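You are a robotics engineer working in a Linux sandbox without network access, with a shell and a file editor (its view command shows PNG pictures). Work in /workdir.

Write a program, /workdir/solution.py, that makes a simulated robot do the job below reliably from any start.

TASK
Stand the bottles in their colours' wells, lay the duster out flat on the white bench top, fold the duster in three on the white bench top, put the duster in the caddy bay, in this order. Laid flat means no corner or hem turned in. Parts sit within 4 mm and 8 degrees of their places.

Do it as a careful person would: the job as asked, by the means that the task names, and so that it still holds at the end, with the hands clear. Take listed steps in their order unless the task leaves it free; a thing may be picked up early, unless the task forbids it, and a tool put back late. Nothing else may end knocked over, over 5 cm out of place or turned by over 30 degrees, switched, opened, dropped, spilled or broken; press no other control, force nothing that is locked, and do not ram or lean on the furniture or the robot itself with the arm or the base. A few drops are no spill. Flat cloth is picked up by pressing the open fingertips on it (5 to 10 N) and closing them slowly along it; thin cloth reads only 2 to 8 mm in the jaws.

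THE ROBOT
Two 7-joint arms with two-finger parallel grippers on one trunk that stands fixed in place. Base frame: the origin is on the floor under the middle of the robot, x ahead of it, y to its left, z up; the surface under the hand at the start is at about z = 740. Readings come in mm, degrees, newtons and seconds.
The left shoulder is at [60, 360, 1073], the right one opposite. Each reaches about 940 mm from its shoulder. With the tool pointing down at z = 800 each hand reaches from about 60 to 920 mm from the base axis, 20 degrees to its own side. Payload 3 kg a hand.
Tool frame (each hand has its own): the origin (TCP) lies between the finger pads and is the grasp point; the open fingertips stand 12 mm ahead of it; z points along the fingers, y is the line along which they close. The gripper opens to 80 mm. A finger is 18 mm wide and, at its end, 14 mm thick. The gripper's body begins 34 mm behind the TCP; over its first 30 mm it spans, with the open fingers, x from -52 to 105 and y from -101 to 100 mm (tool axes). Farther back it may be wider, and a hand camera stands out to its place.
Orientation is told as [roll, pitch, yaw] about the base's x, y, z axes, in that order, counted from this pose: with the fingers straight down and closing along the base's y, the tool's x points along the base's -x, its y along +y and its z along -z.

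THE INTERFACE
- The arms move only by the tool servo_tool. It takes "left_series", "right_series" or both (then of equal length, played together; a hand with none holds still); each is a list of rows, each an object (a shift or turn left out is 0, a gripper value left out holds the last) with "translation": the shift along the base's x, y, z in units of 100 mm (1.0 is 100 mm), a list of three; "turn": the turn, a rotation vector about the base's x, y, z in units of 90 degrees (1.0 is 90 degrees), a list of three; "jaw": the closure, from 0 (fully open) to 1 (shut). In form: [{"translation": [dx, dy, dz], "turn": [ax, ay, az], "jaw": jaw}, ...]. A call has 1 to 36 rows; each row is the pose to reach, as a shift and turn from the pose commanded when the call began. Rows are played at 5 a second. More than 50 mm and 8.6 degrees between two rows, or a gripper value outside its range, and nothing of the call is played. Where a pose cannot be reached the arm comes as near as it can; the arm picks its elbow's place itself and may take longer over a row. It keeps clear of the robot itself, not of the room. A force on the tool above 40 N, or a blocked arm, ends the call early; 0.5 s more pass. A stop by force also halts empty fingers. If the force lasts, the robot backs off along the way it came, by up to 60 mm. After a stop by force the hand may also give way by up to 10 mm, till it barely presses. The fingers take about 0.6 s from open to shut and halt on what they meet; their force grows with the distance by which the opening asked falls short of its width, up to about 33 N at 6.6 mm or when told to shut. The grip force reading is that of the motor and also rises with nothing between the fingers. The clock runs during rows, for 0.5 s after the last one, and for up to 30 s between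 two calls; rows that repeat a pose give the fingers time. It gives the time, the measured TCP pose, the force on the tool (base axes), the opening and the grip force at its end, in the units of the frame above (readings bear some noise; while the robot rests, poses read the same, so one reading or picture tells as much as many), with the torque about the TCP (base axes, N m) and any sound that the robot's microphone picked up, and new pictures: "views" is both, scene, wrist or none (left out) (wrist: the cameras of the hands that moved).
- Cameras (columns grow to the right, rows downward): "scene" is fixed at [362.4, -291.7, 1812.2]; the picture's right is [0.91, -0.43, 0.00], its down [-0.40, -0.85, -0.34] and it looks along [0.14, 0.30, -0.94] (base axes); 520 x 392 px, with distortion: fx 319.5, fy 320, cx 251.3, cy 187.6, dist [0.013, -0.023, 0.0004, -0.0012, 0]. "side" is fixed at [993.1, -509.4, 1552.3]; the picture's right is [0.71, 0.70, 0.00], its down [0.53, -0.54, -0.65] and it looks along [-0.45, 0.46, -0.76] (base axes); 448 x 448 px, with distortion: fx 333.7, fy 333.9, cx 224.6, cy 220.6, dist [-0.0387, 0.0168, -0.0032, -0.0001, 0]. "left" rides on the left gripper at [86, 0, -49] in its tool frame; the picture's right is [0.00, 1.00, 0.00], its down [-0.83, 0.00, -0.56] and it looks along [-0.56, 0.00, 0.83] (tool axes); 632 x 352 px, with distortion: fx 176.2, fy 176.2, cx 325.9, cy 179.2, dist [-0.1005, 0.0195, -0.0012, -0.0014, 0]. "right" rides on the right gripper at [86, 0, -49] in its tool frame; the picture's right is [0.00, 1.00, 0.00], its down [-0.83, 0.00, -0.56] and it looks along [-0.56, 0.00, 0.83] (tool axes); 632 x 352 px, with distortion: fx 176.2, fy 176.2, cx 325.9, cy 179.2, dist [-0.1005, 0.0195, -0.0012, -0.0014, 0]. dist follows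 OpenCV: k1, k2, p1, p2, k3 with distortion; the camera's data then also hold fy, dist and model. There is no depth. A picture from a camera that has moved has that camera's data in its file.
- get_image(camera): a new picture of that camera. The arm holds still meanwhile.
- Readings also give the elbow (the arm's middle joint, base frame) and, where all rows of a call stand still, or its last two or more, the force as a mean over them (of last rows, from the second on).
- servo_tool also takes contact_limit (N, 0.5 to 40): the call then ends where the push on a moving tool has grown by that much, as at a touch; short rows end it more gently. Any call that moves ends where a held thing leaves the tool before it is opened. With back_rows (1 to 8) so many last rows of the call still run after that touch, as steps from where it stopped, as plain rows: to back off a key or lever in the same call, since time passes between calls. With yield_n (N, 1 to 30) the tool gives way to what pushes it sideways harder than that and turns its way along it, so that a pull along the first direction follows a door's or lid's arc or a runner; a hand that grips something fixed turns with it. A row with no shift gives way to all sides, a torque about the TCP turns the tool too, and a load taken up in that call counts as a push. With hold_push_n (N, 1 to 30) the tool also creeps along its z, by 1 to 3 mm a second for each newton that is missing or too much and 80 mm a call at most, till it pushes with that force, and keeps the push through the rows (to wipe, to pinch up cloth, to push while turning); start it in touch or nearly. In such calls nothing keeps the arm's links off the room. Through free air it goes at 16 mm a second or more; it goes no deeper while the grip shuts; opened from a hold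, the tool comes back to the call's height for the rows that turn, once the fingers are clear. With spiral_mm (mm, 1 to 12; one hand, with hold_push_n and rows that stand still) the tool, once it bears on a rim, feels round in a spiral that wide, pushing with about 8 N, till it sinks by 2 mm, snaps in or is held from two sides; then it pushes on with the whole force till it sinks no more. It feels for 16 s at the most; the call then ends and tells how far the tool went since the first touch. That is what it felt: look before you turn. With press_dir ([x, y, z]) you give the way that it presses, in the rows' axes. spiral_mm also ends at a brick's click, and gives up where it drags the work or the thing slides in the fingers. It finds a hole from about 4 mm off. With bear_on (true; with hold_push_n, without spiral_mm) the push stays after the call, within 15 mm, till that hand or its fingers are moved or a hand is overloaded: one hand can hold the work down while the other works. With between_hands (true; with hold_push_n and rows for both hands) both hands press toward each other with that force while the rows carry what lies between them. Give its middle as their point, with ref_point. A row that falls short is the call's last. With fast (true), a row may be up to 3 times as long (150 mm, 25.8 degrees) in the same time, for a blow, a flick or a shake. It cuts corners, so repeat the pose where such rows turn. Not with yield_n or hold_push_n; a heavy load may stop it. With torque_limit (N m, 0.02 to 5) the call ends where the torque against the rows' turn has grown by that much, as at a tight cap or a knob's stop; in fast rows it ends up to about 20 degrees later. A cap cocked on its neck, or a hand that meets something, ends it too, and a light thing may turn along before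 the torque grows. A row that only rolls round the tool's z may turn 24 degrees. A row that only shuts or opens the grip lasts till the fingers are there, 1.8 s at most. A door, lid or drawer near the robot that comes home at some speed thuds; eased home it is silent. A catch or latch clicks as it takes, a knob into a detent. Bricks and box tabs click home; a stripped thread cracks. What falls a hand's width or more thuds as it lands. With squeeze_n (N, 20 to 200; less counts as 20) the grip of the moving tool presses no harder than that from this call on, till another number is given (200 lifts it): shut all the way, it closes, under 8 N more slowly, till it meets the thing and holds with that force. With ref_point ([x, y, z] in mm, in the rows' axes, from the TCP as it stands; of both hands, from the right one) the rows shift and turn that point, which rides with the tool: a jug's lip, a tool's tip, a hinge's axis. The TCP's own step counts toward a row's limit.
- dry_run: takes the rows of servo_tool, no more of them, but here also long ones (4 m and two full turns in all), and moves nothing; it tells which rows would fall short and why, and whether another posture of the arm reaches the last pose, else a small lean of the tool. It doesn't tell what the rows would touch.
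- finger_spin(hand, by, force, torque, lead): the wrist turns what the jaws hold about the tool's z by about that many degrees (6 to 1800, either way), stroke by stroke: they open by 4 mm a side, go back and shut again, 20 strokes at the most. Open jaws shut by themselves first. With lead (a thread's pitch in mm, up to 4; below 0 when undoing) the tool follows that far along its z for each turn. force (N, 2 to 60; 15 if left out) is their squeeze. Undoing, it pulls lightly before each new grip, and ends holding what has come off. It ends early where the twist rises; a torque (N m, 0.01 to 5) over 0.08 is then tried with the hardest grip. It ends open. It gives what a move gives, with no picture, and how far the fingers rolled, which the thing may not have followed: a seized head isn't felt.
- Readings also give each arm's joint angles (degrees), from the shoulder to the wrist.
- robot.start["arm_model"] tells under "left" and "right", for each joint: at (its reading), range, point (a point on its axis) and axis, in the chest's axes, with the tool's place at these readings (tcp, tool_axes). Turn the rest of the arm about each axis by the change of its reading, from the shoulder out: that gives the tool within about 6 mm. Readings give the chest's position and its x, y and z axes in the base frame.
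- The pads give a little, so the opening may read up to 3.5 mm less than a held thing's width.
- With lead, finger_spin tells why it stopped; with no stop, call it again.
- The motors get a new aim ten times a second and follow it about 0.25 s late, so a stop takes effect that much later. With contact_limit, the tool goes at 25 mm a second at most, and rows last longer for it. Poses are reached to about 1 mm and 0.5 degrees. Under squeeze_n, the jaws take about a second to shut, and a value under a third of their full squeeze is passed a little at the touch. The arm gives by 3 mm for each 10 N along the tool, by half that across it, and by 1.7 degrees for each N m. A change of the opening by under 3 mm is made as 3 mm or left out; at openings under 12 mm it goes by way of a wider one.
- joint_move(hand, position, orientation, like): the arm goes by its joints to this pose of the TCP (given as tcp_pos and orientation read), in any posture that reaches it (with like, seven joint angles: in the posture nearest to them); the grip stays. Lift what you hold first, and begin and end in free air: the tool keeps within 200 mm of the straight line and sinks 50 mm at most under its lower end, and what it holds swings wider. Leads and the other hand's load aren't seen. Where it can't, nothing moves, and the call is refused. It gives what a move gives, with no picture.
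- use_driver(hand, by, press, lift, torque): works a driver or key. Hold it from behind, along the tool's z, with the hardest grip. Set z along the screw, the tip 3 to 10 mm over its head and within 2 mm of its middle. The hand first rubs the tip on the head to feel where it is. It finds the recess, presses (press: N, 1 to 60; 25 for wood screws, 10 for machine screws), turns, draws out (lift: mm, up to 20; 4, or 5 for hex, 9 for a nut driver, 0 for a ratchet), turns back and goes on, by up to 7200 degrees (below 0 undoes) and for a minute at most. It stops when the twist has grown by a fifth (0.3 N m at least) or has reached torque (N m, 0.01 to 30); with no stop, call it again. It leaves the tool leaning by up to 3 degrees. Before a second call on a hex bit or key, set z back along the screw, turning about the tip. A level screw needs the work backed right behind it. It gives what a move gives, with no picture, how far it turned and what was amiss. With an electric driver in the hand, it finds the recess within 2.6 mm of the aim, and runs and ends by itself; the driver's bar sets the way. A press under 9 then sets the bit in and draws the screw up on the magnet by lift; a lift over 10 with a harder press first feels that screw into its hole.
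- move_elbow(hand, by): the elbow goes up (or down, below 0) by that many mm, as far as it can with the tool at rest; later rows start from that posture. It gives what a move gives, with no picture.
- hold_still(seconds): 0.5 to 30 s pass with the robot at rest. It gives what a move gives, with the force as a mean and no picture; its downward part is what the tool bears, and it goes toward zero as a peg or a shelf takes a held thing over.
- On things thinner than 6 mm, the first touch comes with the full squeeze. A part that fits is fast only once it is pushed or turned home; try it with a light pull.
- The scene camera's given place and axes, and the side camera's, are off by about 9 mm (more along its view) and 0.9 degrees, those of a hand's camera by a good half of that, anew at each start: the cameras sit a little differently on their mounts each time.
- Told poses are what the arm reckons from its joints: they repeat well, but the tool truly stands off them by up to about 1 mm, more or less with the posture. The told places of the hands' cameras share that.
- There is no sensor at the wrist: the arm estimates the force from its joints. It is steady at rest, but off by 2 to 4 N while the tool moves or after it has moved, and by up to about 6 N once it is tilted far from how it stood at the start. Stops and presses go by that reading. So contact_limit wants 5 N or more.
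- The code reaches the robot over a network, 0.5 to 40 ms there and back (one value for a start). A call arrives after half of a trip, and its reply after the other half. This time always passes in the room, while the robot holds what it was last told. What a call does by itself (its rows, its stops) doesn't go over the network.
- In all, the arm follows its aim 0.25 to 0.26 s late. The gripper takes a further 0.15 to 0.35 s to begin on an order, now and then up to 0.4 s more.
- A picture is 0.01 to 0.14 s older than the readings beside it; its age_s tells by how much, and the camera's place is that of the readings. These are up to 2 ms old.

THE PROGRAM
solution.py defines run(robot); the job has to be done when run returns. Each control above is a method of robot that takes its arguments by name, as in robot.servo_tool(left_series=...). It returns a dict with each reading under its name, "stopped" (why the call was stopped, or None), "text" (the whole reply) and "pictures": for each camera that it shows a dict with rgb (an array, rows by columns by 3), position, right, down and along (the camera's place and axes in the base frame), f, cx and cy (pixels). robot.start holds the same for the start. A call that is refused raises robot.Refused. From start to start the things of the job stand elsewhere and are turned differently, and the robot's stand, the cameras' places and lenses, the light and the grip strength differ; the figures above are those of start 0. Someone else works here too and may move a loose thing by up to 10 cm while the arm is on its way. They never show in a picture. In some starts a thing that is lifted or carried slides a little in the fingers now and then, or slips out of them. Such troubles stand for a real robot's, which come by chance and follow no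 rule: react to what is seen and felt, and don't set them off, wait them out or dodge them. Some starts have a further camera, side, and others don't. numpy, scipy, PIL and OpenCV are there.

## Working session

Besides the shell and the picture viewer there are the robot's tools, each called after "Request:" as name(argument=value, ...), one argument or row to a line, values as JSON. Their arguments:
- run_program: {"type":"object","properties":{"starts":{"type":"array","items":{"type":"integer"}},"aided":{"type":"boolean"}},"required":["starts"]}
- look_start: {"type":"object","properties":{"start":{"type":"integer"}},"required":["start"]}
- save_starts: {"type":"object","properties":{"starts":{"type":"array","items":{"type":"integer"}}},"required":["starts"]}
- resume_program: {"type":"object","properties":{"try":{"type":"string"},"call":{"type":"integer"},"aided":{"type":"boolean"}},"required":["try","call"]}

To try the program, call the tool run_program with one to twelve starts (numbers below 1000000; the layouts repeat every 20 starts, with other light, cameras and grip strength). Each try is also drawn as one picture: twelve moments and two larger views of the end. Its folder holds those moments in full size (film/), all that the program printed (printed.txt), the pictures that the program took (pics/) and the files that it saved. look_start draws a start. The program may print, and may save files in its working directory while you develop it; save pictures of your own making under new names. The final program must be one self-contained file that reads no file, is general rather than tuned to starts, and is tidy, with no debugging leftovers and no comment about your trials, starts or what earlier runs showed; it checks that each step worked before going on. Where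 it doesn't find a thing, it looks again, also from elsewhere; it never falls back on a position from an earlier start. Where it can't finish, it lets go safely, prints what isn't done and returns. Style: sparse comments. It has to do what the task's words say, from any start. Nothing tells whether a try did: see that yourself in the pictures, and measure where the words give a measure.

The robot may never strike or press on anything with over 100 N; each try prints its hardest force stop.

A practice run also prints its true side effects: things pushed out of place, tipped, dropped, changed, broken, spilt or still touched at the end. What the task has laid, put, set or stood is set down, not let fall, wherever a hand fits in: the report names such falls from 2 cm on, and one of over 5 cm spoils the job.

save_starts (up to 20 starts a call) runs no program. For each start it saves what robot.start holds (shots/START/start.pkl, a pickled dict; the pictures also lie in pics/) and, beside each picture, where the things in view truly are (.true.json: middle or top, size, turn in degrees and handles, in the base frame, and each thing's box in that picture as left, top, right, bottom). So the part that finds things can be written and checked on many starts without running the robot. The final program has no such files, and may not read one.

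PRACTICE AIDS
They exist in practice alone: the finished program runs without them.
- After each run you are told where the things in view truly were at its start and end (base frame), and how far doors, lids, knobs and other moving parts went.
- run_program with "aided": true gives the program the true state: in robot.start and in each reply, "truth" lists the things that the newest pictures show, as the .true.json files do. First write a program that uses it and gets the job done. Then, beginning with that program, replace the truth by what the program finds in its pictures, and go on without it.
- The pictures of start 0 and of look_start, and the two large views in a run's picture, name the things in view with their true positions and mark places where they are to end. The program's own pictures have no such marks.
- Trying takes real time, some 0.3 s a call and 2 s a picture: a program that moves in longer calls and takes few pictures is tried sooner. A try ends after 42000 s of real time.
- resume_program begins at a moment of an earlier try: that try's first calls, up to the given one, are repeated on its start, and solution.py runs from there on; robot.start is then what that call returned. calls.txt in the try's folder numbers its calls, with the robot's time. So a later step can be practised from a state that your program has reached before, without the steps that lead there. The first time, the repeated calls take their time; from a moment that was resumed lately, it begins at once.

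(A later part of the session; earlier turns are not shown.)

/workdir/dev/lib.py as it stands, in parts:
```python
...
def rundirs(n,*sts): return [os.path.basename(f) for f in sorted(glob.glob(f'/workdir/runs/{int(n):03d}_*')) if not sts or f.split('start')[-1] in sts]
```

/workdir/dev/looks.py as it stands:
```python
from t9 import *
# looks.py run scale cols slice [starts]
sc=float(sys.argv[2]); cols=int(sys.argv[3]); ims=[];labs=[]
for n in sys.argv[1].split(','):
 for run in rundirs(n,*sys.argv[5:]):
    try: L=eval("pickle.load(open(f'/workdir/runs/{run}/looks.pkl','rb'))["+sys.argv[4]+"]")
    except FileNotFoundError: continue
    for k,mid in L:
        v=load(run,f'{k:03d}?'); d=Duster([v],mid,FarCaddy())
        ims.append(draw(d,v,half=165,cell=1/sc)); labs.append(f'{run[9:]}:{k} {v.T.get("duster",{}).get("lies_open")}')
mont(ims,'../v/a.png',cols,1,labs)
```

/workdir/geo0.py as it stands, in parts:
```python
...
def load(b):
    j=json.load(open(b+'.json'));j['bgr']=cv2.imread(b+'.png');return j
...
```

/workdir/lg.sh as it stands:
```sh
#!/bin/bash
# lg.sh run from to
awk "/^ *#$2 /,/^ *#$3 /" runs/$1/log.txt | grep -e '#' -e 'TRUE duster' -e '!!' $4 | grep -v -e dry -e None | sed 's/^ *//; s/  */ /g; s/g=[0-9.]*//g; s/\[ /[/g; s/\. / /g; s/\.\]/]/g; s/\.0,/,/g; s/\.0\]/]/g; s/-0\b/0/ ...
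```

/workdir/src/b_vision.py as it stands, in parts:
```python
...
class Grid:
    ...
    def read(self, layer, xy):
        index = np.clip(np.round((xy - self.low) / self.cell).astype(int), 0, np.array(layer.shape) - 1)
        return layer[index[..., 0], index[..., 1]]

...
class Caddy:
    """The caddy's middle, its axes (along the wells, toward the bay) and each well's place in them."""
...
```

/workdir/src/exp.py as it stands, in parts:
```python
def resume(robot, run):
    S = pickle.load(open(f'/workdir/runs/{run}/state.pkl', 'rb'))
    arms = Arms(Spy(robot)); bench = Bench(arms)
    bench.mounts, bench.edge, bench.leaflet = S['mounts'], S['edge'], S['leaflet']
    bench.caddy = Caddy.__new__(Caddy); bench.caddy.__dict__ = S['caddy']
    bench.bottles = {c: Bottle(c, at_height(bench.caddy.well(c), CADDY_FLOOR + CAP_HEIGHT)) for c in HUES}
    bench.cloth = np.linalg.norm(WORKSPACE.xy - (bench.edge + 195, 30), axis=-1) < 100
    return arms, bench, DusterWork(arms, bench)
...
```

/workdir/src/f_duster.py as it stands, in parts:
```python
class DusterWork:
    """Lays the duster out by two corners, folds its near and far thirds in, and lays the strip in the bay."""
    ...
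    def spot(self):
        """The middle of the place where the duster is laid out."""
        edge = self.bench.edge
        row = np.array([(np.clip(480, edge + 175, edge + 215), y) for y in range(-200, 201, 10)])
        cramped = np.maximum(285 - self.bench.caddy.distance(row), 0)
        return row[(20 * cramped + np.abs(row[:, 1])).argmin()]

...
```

```bash
cd /workdir/dev && python looks.py 33 0.55 10 '0:40' 59 && cat > t22.py <<'E'
from t9 import *
import re
for run in rundirs(sys.argv[1]):
    txt=open(f'/workdir/runs/{run}/printed.txt').read(); L=dict(pickle.load(open(f'/workdir/runs/{run}/looks.pkl','rb')))
    S=pickle.load(open(f'/workdir/runs/{run}/state.pkl','rb')); c=Caddy.__new__(Caddy); c.__dict__=S['caddy']
    class B: edge=S['edge']; caddy=c
    w=DusterWork.__new__(DusterWork); w.bench=B; sp=w.spot()
    out=[]
    for a,k in re.findall(r'(SAME|FLIP|SMOOTH) L(\d+)',txt)[:9]:
        out.append(a[:2]+str((L[int(k)]-sp).round().astype(int)).replace('  ',' ').replace('[ ','['))
    print(run[-2:],S['edge'],sp,' '.join(out))
E
python t22.py 33; cd ..; grep -h 'dry {.\+}' runs/033_start51/log.txt | grep -e '#17[59]' | cut -c1-300; grep -h -v -e 'as much as was asked' runs/033_start59/log.txt runs/033_start53/log.txt | grep -B1 'passed its limit' | cut -c1-250
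```

```text
43 220.0 [435.   0.] FL[-15  3] SA[12 -9] SM[28 4]
44 368.0 [543.   0.] FL[10 6] SA[-18 -19] FL[-25  6] SA[5 4] SM[2 -60] SA[-4 3] SM[-10 -52] SA[-16  1] SM[-22 -55]
47 268.0 [480. 100.] FL[17 -3] SA[-11  7] SM[12 41]
48 412.0 [587.   0.] FL[9 12] SA[4 -5] SM[-4 9]
49 268.0 [480.   0.] FL[-16  2] SA[11 -4] SM[41 -13]
50 320.0 [495.   0.] FL[16 -5] SA[-11  0] SM[24 -37]
51 216.0 [431. 100.] FL[16 -3] SA[-15 -5] SM[-59 -22] SM[-61 -18] SM[-56 19] SM[-40  4] SA[84 5] SA[86 1] SA[84 -8]
53 220.0 [435.   0.] FL[17 -10] SA[-2 -9] SM[8 53] SA[20 6] FL[-8 10] SA[-2 0] SM[31 36] SM[53 78] SA[11 4]
55 268.0 [480.  50.] FL[-18 -3] SA[6 4] SM[31 34]
56 316.0 [491.   0.] FL[16 1] SA[0 -11] SM[-17 23]
58 220.0 [435.   0.] SA[49 -24] SA[64 -19] FL[10 0] SM[-2 -16] SA[5 11] FL[-3 -5] SA[0 0] SM[14 -30] SA[89 2]
59 268.0 [480.   0.] FL[-16 -1] SA[10 -9] SM[29 -32] SA[12 -8] SM[32 -65] SA[16 -8] SM[-14 -52] SA[-16  2] SM[-3 -55]
      #175 dry {'left hand would fall short': 'row 3 (row 3: joint 2, 4 at its end (1 is at the shoulder); short by 129.0 mm and 0.0 degrees; no clear posture reaches the last pose from here; it does with the tool turned by [11.0, -10.0, 0.0] degr'}
      #179 dry {'left hand would fall short': 'row 3 (row 3: joint 2, 4 at its end (1 is at the shoulder); short by 129.0 mm and 0.0 degrees; no clear posture reaches the last pose from here; it does with the tool turned by [12.0, -9.0, 0.0] degre'}
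      pinch[{left:[618.1  57.4 754.  -90.    0.    0. ],right:[ 617.9 -177.4  754.    84.6    0.     0. ]}]
        #183 t=451.9 l6 [618.5  57.9 805. ][-90.   0.   1.] F[-1. -0.  1.] w=30.0 q3=-6 r6 [ 617.1 -177.8  803.8][85.  0. -0.] F[-1. -0. -1.] w=29.8 q3=11  stopped in row 3 (left hand): the force on the tool passed its limit at 40 N (the readings are
--
    #346 t=842.3 l6 [418.2  25.5 918.1][ 2. -1.  0.] F[-5.  0.  1.] w=39.7 q3=99 r6 [498.3 -22.4 955.6][157.  -0.   0.] F[ 3. -0. -0.] w=80.0 q3=96   {'left hand out of reach, approached as far as the arm can': 'row 3 (row 3: the arm would meet the o
    #347 t=844.2  stopped (left hand): the force on the tool passed its limit at 53 N (the readings are from after the stop) (ha {'stops so far': '2, the hardest at 53 N', 'stopped (left hand)': 'the force on the tool passed its limit at 53 N (the re
    #348 t=845.5 r8 [516.1 -33.8 945. ][107.   1.   6.] F[-2.  1.  1.] w=80.0 q3=78  stopped in row 4 (right hand): the force on the tool passed its limit at 47 N (the readings are from after the {'right hand out of reach, approached as far as the ar
--
      #66 t=136.1 l1 [392.1 256.  878. ][-0.  0.  0.] F[ 1.  2. -4.] w=29.0 q3=3   
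      #67 t=137.9 l12 [392.2 256.5 870.8][-0.  0.  0.] F[ 1.  1. -4.] w=29.1 q3=3  stopped in row 7 (left hand): the force on the tool passed its limit at 40 N (the readings are from after the  {'stops so far': '1, the hardest at 40 N', 'stopped in r
```

View /workdir/v/a.png

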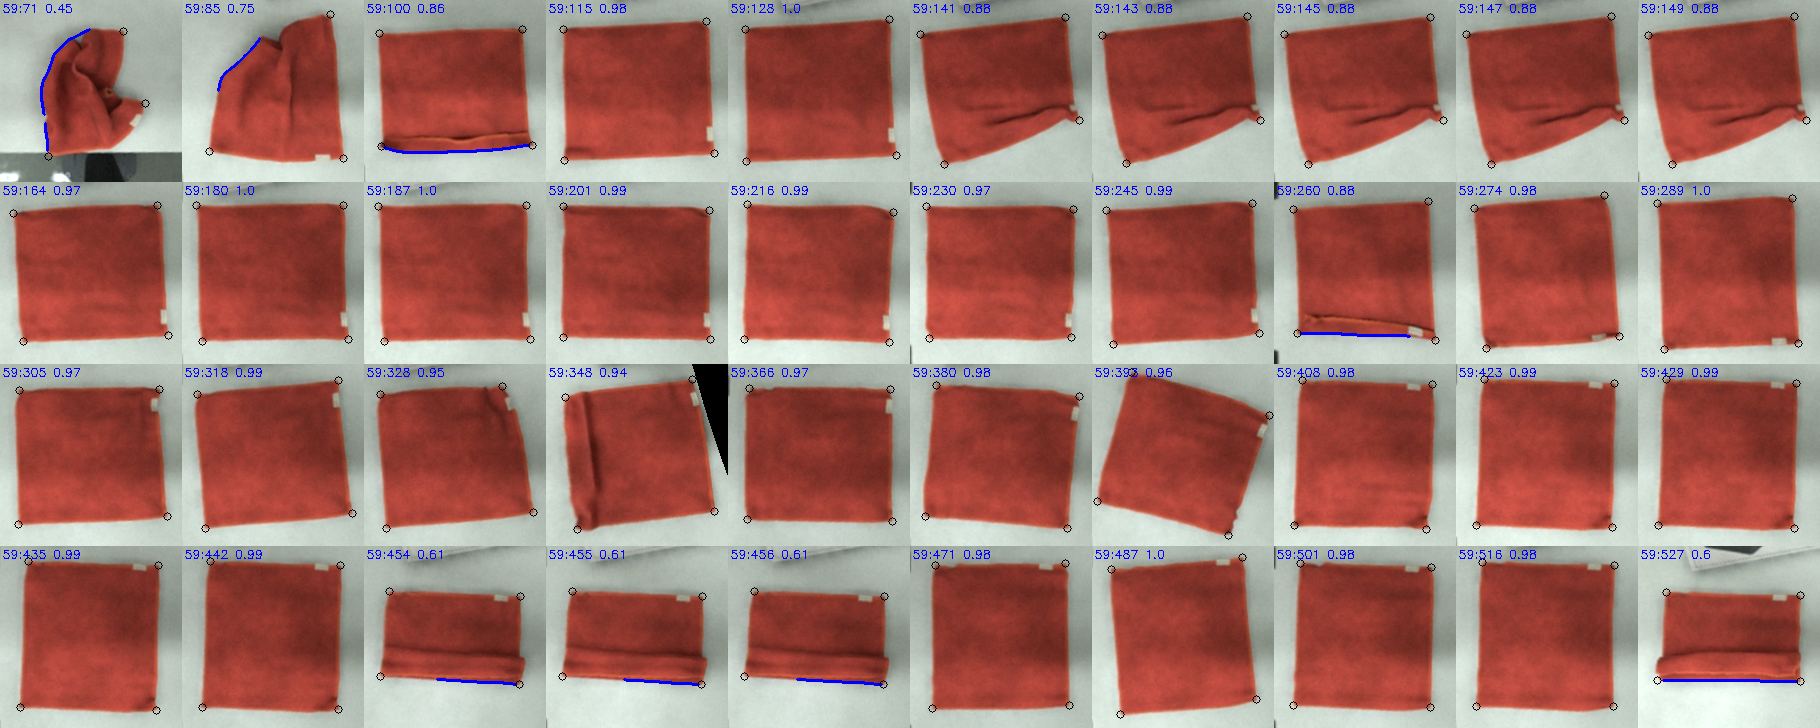

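```bash
cd /workdir && for d in runs/033_start*; do awk -v d=${d: -2} '/#[0-9]+ t=/{p3=p2; p2=p1; p1=cur; cur=$0} /!! Retry  ?in carry/{n=split(p2 "\n" p1 "\n" cur, L, "\n"); for(i=1;i<=n;i++){s=L[i]; gsub(/ +/," ",s); gsub(/t=[0-9.]+ /,"",s); gsub(/\.[0-9] /," ",s); gsub(/\. /," ",s); gsub(/\{.*/,"",s); print (i==1?d:"  ") substr(s,1,165)}}' $d/log.txt; done | head -52; ./lg.sh 033_start59 329 348 "-e grips" | cut -c1-170
```

```text
44 #132 l2 [648 112 764.9][-171 -0 0.] F[-3 -1 -1.] w=4 q3=-110 r2 [447 101 762.6][ 1 -0 0.] F[-1 -2 -1.] w=3 q3=28 
   #133 l3 [647 112 815.1][-171 -0 0.] F[-2 0 1.] w=4 q3=-106 r3 [447 101 813.5][ 1 -0 0.] F[-1 -2 -2.] w=3 q3=31 
   #134 l18 [662 109 852.9][-156 -0 -0.] F[-2 1 0.] w=4 q3=-96 r18 [494 66 848.4][16 0 -0.] F[-1 -2 -2.] w=3 q3=36 
44 #300 l2 [ 420 -158 763.1][-13 -0 -0.] F[ 0 -1 -1.] w=4 q3=126 r2 [ 646 -176 762.7][174 -0 -0.] F[-2 -3 -0.] w=4 q3=32 
   #301 l3 [ 419 -158 813 ][-13 -0 -0.] F[-0 -1 0.] w=4 q3=121 r3 [ 647 -176 813.2][174 0 -0.] F[-2 -3 -1.] w=4 q3=36 
   #302 l21 [ 435 -144 823.5][-17 -0 0.] F[-1 -0 0.] w=4 q3=120 r21 [ 655 -169 834.9][165 0 0.] F[-1 -3 -2.] w=4 q3=36 
44 #386 l2 [428 91 763.2][-6 -0 0.] F[ 2 1 -2.] w=2 q3=141 r2 [641 79 762.2][175 -0 0.] F[-2 -2 -1.] w=3 q3=35 
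   #387 l3 [427 91 813.3][-6 -0 0.] F[-0 1 -0.] w=2 q3=129 r3 [641 78 812.8][175 -0 0.] F[-2 -2 -1.] w=3 q3=37 
   #388 l17 [453 93 831.9][-14 0 0.] F[-0 -1 -1.] w=2 q3=128 r17 [652 54 839.9][164 0 0.] F[-1 -2 -2.] w=3 q3=36 
48 #137 l2 [495 -29 764.6][ 8 -0 0.] F[ 1 -1 -0.] w=3 q3=6 r2 [707 -38 763 ][175 0 0.] F[ 1 -1 -1.] w=3 q3=46 
   #138 l3 [495 -28 815.1][ 8 -0 0.] F[ 0 -1 -0.] w=3 q3=5 r3 [708 -38 813.1][175 0 0.] F[-0 -2 -1.] w=3 q3=48 
   #139 l17 [493 -24 820.7][ 5 0 -0.] F[ 0 0 -1.] w=3 q3=6 r17 [687 -43 825.9][169 0 0.] F[ 0 -1 0.] w=3 q3=72 
49 #130 l6 [409 92 755.4][-85 0 0.] F[-1 0 8.] w=29 q3=1 r6 [ 422 -139 755.7][94 -0 -0.] F[-1 2 7.] w=29 q3=26 
   #131 l1 [409 92 755.7][-85 0 0.] F[-0 -1 7.] w=0 q3=1 r1 [ 423 -140 755.6][94 -0 -0.] F[-0 2 9.] w=6 q3=26 
   #132 l2 [408 93 764.7][-85 0 0.] F[0 0 0.] w=0 q3=2 r2 [ 421 -139 764.8][94 0 -0.] F[1 1 0.] w=5 q3=28 
51 #236 l1 [471 238 755.1][-84 -0 0.] F[ 0 -0 7.] w=3 q3=-1 r1 [490 9 755.6][94 0 -0.] F[-1 1 9.] w=3 q3=32 
   #237 l2 [470 238 764.1][-84 -0 0.] F[ 0 -1 -0.] w=3 q3=-1 r2 [489 8 762.8][94 0 0.] F[ 0 -0 -2.] w=2 q3=32 
   #238 l17 [380 230 807.4][-84 0 26.] F[-2 -1 1.] w=3 q3=-7 r17 [399 0 808.5][ 94 -0 -26.] F[ 1 -1 2.] w=0 q3=17 stopped in row 14 (right hand): the held thing left t
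51 #354 l6 [371 213 756.6][-34 0 -0.] F[-2 -1 8.] w=29 q3=1 r6 [462 36 755.4][110 0 0.] F[ 1 -1 7.] w=29 q3=40 
   #355 l1 [371 213 756.9][-34 0 -0.] F[ 0 -2 6.] w=1 q3=0 r1 [462 37 755.3][110 0 0.] F[ 1 -1 8.] w=3 q3=39 
   #356 l2 [370 214 766.1][-34 0 -0.] F[-0 -1 -0.] w=0 q3=-1 r2 [462 36 763.9][110 0 0.] F[ 2 -1 1.] w=3 q3=40 
53 #254 l2 [363 -23 762.7][0 0 0.] F[ 1 -0 -2.] w=3 q3=17 r2 [591 -30 765 ][172 0 0.] F[-2 -0 -1.] w=3 q3=32 
   #255 l3 [363 -23 812.6][0 0 0.] F[ 2 1 -0.] w=3 q3=23 r3 [591 -29 815.2][172 0 -0.] F[-2 -0 -1.] w=3 q3=35 
   #256 l17 [400 -3 843.5][-13 -0 0.] F[-0 0 -1.] w=3 q3=27 r17 [596 -46 855.7][156 0 0.] F[ 0 -2 -0.] w=3 q3=35 
58 #157 l2 [324 -72 763.8][-7 0 -0.] F[ 2 -2 0.] w=3 q3=18 r2 [ 553 -100 763.3][174 -0 -0.] F[-0 0 -1.] w=3 q3=26 
   #158 l3 [323 -72 814 ][-7 0 -0.] F[ 2 -1 -1.] w=3 q3=23 r3 [ 553 -101 813.9][174 -0 -0.] F[-0 -0 -1.] w=3 q3=31 
   #159 l17 [298 -4 888.6][-37 0 -0.] F[ 1 -2 -2.] w=3 q3=85 r17 [ 434 -105 896.2][140 -0 0.] F[-0 -1 -1.] w=3 q3=88 
58 #618 l6 [331 81 755.2][-86 0 -0.] F[-1 -1 8.] w=29 q3=28 r6 [ 348 -116 755.3][98 0 0.] F[-1 -2 9.] w=30 q3=18 
   #619 l1 [332 80 755.7][-86 0 0.] F[ 0 -4 9.] w=4 q3=27 r1 [ 348 -116 755.6][99 -0 -0.] F[-0 -0 7.] w=1 q3=18 
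   #620 l2 [331 81 764.8][-86 0 0.] F[-0 -1 1.] w=4 q3=30 r2 [ 348 -117 765.4][98 -0 0.] F[-1 -0 -0.] w=0 q3=21 stopped in row 2 (right hand): the held thing left the 
59 #134 l1 [401 79 755.8][-89 -0 0.] F[ 1 -2 8.] w=3 q3=134 r1 [ 407 -151 754.9][98 -0 -0.] F[-2 1 8.] w=2 q3=28 
   #135 l2 [400 79 765.1][-89 -0 -0.] F[-1 -1 -1.] w=2 q3=132 r2 [ 407 -152 763.8][97 0 -0.] F[-0 0 -1.] w=2 q3=31 
   #136 l16 [457 82 809.3][-90 0 -16.] F[-2 1 1.] w=0 q3=126 r16 [ 464 -150 809.8][97 0 16.] F[-1 0 -1.] w=2 q3=48 stopped in row 10 (left hand): the held thing left t
59 #336 l2 [404 40 765.3][ 4 0 -0.] F[-0 0 1.] w=3 q3=129 r2 [610 51 761.7][170 0 -0.] F[-3 -1 -2.] w=4 q3=39 
   #337 l3 [404 41 814.5][ 4 0 -0.] F[ 1 -0 0.] w=3 q3=120 r3 [609 50 811.4][170 0 -0.] F[-2 -1 -1.] w=4 q3=42 
   #338 l19 [401 42 819.8][ 2 0 -0.] F[0 0 0.] w=3 q3=119 r19 [592 42 823.7][165 0 -0.] F[-2 -1 -1.] w=4 q3=55 
59 #568 l2 [366 29 764.7][-0 -0 -0.] F[-0 0 -1.] w=3 q3=16 r2 [582 41 761.7][174 0 0.] F[-2 0 -1.] w=3 q3=38 
   #569 l3 [366 28 815.2][0 0 0.] F[-1 -1 0.] w=3 q3=24 r3 [582 41 812.1][174 0 0.] F[-2 0 -1.] w=3 q3=42 
   #570 l17 [390 35 831.2][-7 0 0.] F[-0 -1 1.] w=3 q3=26 r17 [592 21 839.5][163 0 0.] F[-3 0 -2.] w=3 q3=42 
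59 #705 l6 [512 44 760 ][-81 -0 0.] F[-2 0 7.] w=29 q3=-21 
   #706 l1 [512 44 759.7][-81 -0 0.] F[ 0 -0 4.] w=0 q3=-21 
   #707 l2 [511 45 768.5][-81 0 -0.] F[-0 -1 -1.] w=0 q3=-22 
59 #859 l6 [522 22 768 ][ 2 0 -0.] F[-2 0 8.] w=30 q3=-18 
   #860 l1 [521 21 768.2][ 2 0 -0.] F[-2 -1 7.] w=0 q3=-18 
   #861 l2 [520 22 777.2][2 0 0.] F[-0 -0 -0.] w=0 q3=-18 
grips -> {left:[967,-1,[399.4 38.6 754 4.4 0 0 ]],right:[724,1,[608.4 51.2 754 169.8 0 0 ]]}
#331 t=817.0 l16 [401.9 70 907.7][4 0 0] F[0 0 0] w=30.0 q3=92 r16 [609.4 50.5 893.2][170 -1 0] F[-2 0 0] w=29.6 q3=47 {'left hand out of reach, approached as far as the 
#332 t=819.6 l9 [404.8 40.7 762.2][4 0 0] F[0 1 1] w=30.0 q3=130 r9 [610.4 51.4 763.1][170 0 0] F[-3 -1 0] w=29.6 q3=39 {'stops so far': '1, the hardest at 40 N'}
#333 t=821.3 l6 [404.3 40.9 755.8][4 0 0] F[0 1 5] w=30.0 q3=131 r6 [611 51.5 754.6][170 1 0] F[-1 -1 7] w=29.6 q3=38 {'stops so far': '1, the hardest at 40 N'}
#334 t=823.0 l6 [404.4 40.9 755.5][4 0 0] F[0 1 8] w=30.0 q3=131 r6 [611.1 51.4 754.4][170 1 0] F[-3 -1 9] w=29.6 q3=38 {'stops so far': '1, the hardest at 40 N'}
#335 t=828.5 l1 [405.1 40.9 755.8][5 0 0] F[2 1 7] w=3.8 q3=131 r1 [611.2 51.6 754.6][170 0 0] F[-4 -1 9] w=4.6 q3=38 {'stops so far': '1, the hardest at 40 N'}
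#336 t=829.4 l2 [404.5 40.5 765.3][4 0 0] F[0 0 1] w=3.6 q3=129 r2 [610.2 51.1 761.7][170 0 0] F[-3 -1 -2] w=4.4 q3=39 {'stops so far': '1, the hardest at 40 N'}
#337 t=830.5 l3 [404.4 41.3 814.5][4 0 0] F[1 0 0] w=3.6 q3=120 r3 [609.9 50.8 811.4][170 0 0] F[-2 -1 -1] w=4.4 q3=42 {'stops so far': '1, the hardest at 40 N'}
#338 t=831.6 l19 [401.7 42.2 819.8][2 0 0] F[0 0 0] w=3.6 q3=119 r19 [592.1 42.4 823.7][165 0 0] F[-2 -1 -1] w=4.4 q3=55 {'left hand out of reach, approached as far as th
!! Retry in carry:1200 call 338
#339 t=833.2 l5 [402.1 42.4 770.2][2 0 0] F[0 0 2] w=3.6 q3=129 r5 [592.6 42.4 770.2][165 0 0] F[-2 0 -2] w=4.4 q3=51 {'stops so far': '1, the hardest at 40 N'}
#340 t=834.3 l1 [401.7 42.4 770.2][2 0 0] F[-1 -1 2] w=39.7 q3=129 r1 [592.1 42 770.2][165 0 0] F[-2 0 -1] w=40.5 q3=51 {'stops so far': '1, the hardest at 40 N'}
#341 t=836.0 l5 [401.3 42 830.6][2 0 0] F[0 0 1] w=39.7 q3=117 r5 [592.2 41.8 830.2][165 0 0] F[-2 0 -1] w=40.5 q3=56 {'stops so far': '1, the hardest at 40 N'}
#342 t=837.6 l26 [401.5 42.5 879 ][2 0 0] F[0 0 1] w=39.7 q3=105 r26 [592.2 42.5 909.7][165 0 0] F[-1 0 0] w=40.5 q3=63 {'left hand out of reach, approached as far as the
#343 t=839.2 l6 [405 39 886.3][2 0 0] F[-1 2 0] w=39.7 q3=104 r6 [565.3 22.4 916 ][165 0 0] F[-2 0 -1] w=40.5 q3=93 {'left hand out of reach, approached as far as the arm
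#344 t=840.3 r14 [557.4 25.6 930.9][158 2 0] F[0 -2 -1] w=80.0 q3=91 {'right hand out of reach, approached as far as the arm can': 'row 3 (row 3: the arm would meet the o
TRUE duster [512, -35, 744] [[379, 63, 747], [614, 92, 742], [646, -140, 742], [413, -178, 750]] 0.94 757.0
#345 t=841.2 l25 [404.4 39.4 897.7][2 0 0] F[0 2 1] w=39.7 q3=100 r25 [557.1 26 956.1][158 2 0] F[-1 -1 -2] w=80.0 q3=93 {'left hand out of reach, approached as far as th
#346 t=842.3 l6 [418.2 25.5 918.1][2 -1 0] F[-5 0 1] w=39.7 q3=99 r6 [498.3 -22.4 955.6][157 0 0] F[3 0 0] w=80.0 q3=96 {'left hand out of reach, approached as far as the
#347 t=844.2 stopped (left hand): the force on the tool passed its limit at 53 N (the readings are from after the stop) (ha {'stops so far': '2, the hardest at 53 N', 'st
#348 t=845.5 r8 [516.1 -33.8 945 ][107 1 6] F[-2 1 1] w=80.0 q3=78 stopped in row 4 (right hand): the force on the tool passed its limit at 47 N (the readings are from af
```

```bash
cd /workdir && ls && wc -l src/*.py && cat src/a_motion.py
```

```text
build.sh
crop.py
dev
geo0.py
lg.sh
mont.py
pics
runs
shots
show.py
solution.py
src
start0
v
  166 src/a_motion.py
  391 src/b_vision.py
  156 src/base0.py
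  116 src/c_cloth.py
  111 src/d_bench.py
   79 src/debug.py
  298 src/e_bottles.py
   13 src/exp.py
  314 src/f_duster.py
   12 src/run_all.py
   10 src/run_bottles.py
    8 src/run_x.py
 1674 total
"""Stands the bottles in their wells, lays the duster flat, folds it in three and puts it in the caddy bay.

A pose is (x, y, z, yaw, pitch, roll) of a tool point in the base frame, in mm and degrees.
"""
import contextlib
import itertools

import cv2
import numpy as np
from scipy import ndimage
from scipy.optimize import least_squares
from scipy.sparse.csgraph import dijkstra
from scipy.spatial.transform import Rotation

HANDS = ('left', 'right')
OTHER = {'left': 'right', 'right': 'left'}
SHOULDER = {'left': np.array([60.0, 360.0]), 'right': np.array([60.0, -360.0])}
MIDDLE_YAW = {'left': -50.0, 'right': 75.0}
PARK = {'left': [430, 460, 1080, 0, 0, 0], 'right': [430, -440, 1080, 0, 0, 0]}
POSTURE = [0, -30, 0, 145, 0, 65, 0]
PADS = np.array([[1.0, -44.8, 1.1], [1.0, 44.8, 1.1]])
UP = np.array([0.0, 0.0, 1.0, 0.0, 0.0, 0.0])
BENCH = 740.0
HOVER_Z, TRAVEL_Z = BENCH + 188, BENCH + 340

HUES = {'red': 4, 'yellow': 45, 'green': 132, 'blue': 221}
SATURATIONS = {'red': 0.68, 'yellow': 0.78, 'green': 0.46, 'blue': 0.6}
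# Bottle sections: bottom height and radius, top height and radius, whether coloured.
BOTTLE = ((0.5, 22.4, 48, 22.6, 1), (48, 23.0, 98, 23.0, 0), (98, 22.6, 104, 22.6, 1), (104, 22.6, 118, 11.5, 1),
          (118, 11.0, 127, 11.0, 1), (126.8, 13.7, 143, 13.7, 0), (143, 6.0, 156, 6.0, 0))
BOTTLE_RADIUS, CAP_HEIGHT = 23.0, 131.0
STANDING, LYING = (20, 20, 0, 0, 0), (30, 30, 20, 40, 30)
CADDY_HALF, CADDY_TOP, CADDY_FLOOR = np.array([160.0, 112.5]), 794.0, 744.0
WELL_RADIUS, WELL_PITCH, WELL_ROW = 31.5, 77.3, -73.5
BAY_ROW, BAY_HALF = 37.0, np.array([155.0, 70.0])
DUSTER_LENGTH, DUSTER_WIDTH, PINCH = 270.0, 243.0, 30.0


class Failed(Exception):
    """A step that cannot be finished."""


class Retry(Exception):
    """A move did not go as planned: let go, look again and start the step anew."""


def unit(v):
    return np.asarray(v, float) / max(np.linalg.norm(v), 1e-9)


def heading(v):
    return np.degrees(np.arctan2(v[1], v[0]))


def toward(degrees):
    return np.array([np.cos(np.radians(degrees)), np.sin(np.radians(degrees))])


def across(v):
    return np.array([-v[1], v[0]])


def at_height(xy, z):
    xy = np.asarray(xy, float)
    return np.concatenate([xy[..., :2], np.full(xy.shape[:-1] + (1,), z)], -1)


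def pose(xy, z, yaw=0.0, pitch=0.0, roll=0.0):
    return np.array([xy[0], xy[1], z, yaw, pitch, roll], float)


def tool_axes(p):
    return Rotation.from_euler('ZYX', p[3:], degrees=True).as_matrix() @ np.diag([-1.0, 1.0, -1.0])


def wrist_yaw(hand, yaw):
    return (yaw - MIDDLE_YAW[hand] + 180) % 360 - 180 + MIDDLE_YAW[hand]


def nearest_hands(xy):
    return sorted(HANDS, key=lambda hand: np.linalg.norm(xy[:2] - SHOULDER[hand]))


class Arms:
    """Moves the hands through poses and keeps the latest readings."""

    def __init__(self, robot):
        self.robot, self.now = robot, robot.start

    def pose(self, hand):
        roll, pitch, yaw = self.now[hand + '_orientation']
        return np.array([*self.now[hand + '_tcp_pos'], wrist_yaw(hand, yaw), pitch, roll], float)

    def raised(self, hand, z):
        p = self.pose(hand)
        return pose(p, z, *p[3:])

    def width(self, hand):
        return self.now[hand + '_gripper_width']

    def force(self, hand):
        return np.array(self.now[hand + '_contact_force'], float)

    def series(self, hand, poses, opening=None):
        start = self.pose(hand)
        jaw = {} if opening is None else {'jaw': 1 - opening / 80}
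        turns = [Rotation.from_matrix(tool_axes(p) @ tool_axes(start).T).as_rotvec(degrees=True) for p in poses]
        return [{'translation': ((p[:3] - start[:3]) / 100).tolist(), 'turn': (turn / 90).tolist(), **jaw}
                for p, turn in zip(poses, turns)]

    def subdivide(self, ways, step, turn):
        """Rows (row, hand, pose) that take the hands through their waypoints together."""
        marks = np.array([[self.pose(hand), *np.atleast_2d(way)] for hand, way in ways.items()]).swapaxes(0, 1)
        rows = []
        for a, b, limit in zip(marks, marks[1:], np.broadcast_to(step, len(marks) - 1)):
            shift, swing = np.linalg.norm((b - a).reshape(-1, 2, 3), axis=2).max(0)
            rows += list(np.linspace(a, b, 1 + int(np.ceil(max(shift / limit, swing / turn, 0.1))))[1:])
        return np.array(rows)

    def reaches(self, ways):
        rows = self.subdivide(ways, 250, 45)
        series = {hand + '_series': self.series(hand, rows[:, k]) for k, hand in enumerate(ways)}
        try:
            return not any('short' in key for key in self.robot.dry_run(**series))
        except self.robot.Refused:
            return False

    def move(self, ways, step=45.0, turn=7.5, opening=None, rest=0, views='none', **options):
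        """Plays the waypoints of one or both hands; tells whether they got to the end."""
        rows = self.subdivide(ways, step, turn)
        rows = np.concatenate([rows] + [rows[-1:]] * rest)
        while len(rows):
            small_turn = np.abs(rows[:36, :, 3:] - rows[0, :, 3:]).sum(2).max(1) < 160
            part, rows = np.split(rows, [int(np.cumprod(small_turn).sum())])
            series = {hand + '_series': self.series(hand, part[:, k], opening) for k, hand in enumerate(ways)}
            self.now = self.robot.servo_tool(**series, views='none' if len(rows) else views, **options)
            missed = max(np.linalg.norm(self.pose(hand)[:3] - part[-1, k, :3]) for k, hand in enumerate(ways))
            if self.now['stopped'] or missed > (4.5 if any('out of reach' in key for key in self.now) else 15):
                return False
        return True

    def stay(self, hands, rows=1, opening=None, **options):
        row = {} if opening is None else {'jaw': 1 - opening / 80}
        self.now = self.robot.servo_tool(**{hand + '_series': [row] * rows for hand in hands}, **options)

    def twisted(self, hand):
        return abs(self.now[hand + '_joint angles'][2]) > 50

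    def park(self, *hands):
        """Takes the hands out of the way, and the arms back to an upright posture."""
        def away(hand):
            return np.abs(self.pose(hand) - PARK[hand]).max() > 10

        def eased(hand):
            here = self.pose(hand)
            outward = here[:2] - SHOULDER[hand]
            shift = np.clip(500 - np.linalg.norm(outward), -100, 100) * unit(outward)
            return [pose(here[:2] + shift, z, here[3]) for z in (max(here[2], HOVER_Z), 1030)]

        ways = {hand: [self.raised(hand, max(self.pose(hand)[2], 1030)), PARK[hand]] for hand in hands if away(hand)}
        if ways and not self.move(ways):
            self.move({hand: eased(hand) for hand in ways})
        for hand in hands:
            if self.pose(hand)[2] > 950 and (away(hand) or self.twisted(hand)):
                with contextlib.suppress(self.robot.Refused):
                    self.now = self.robot.joint_move(hand=hand, position=PARK[hand][:3], orientation=[0, 0, 0], like=POSTURE)
```

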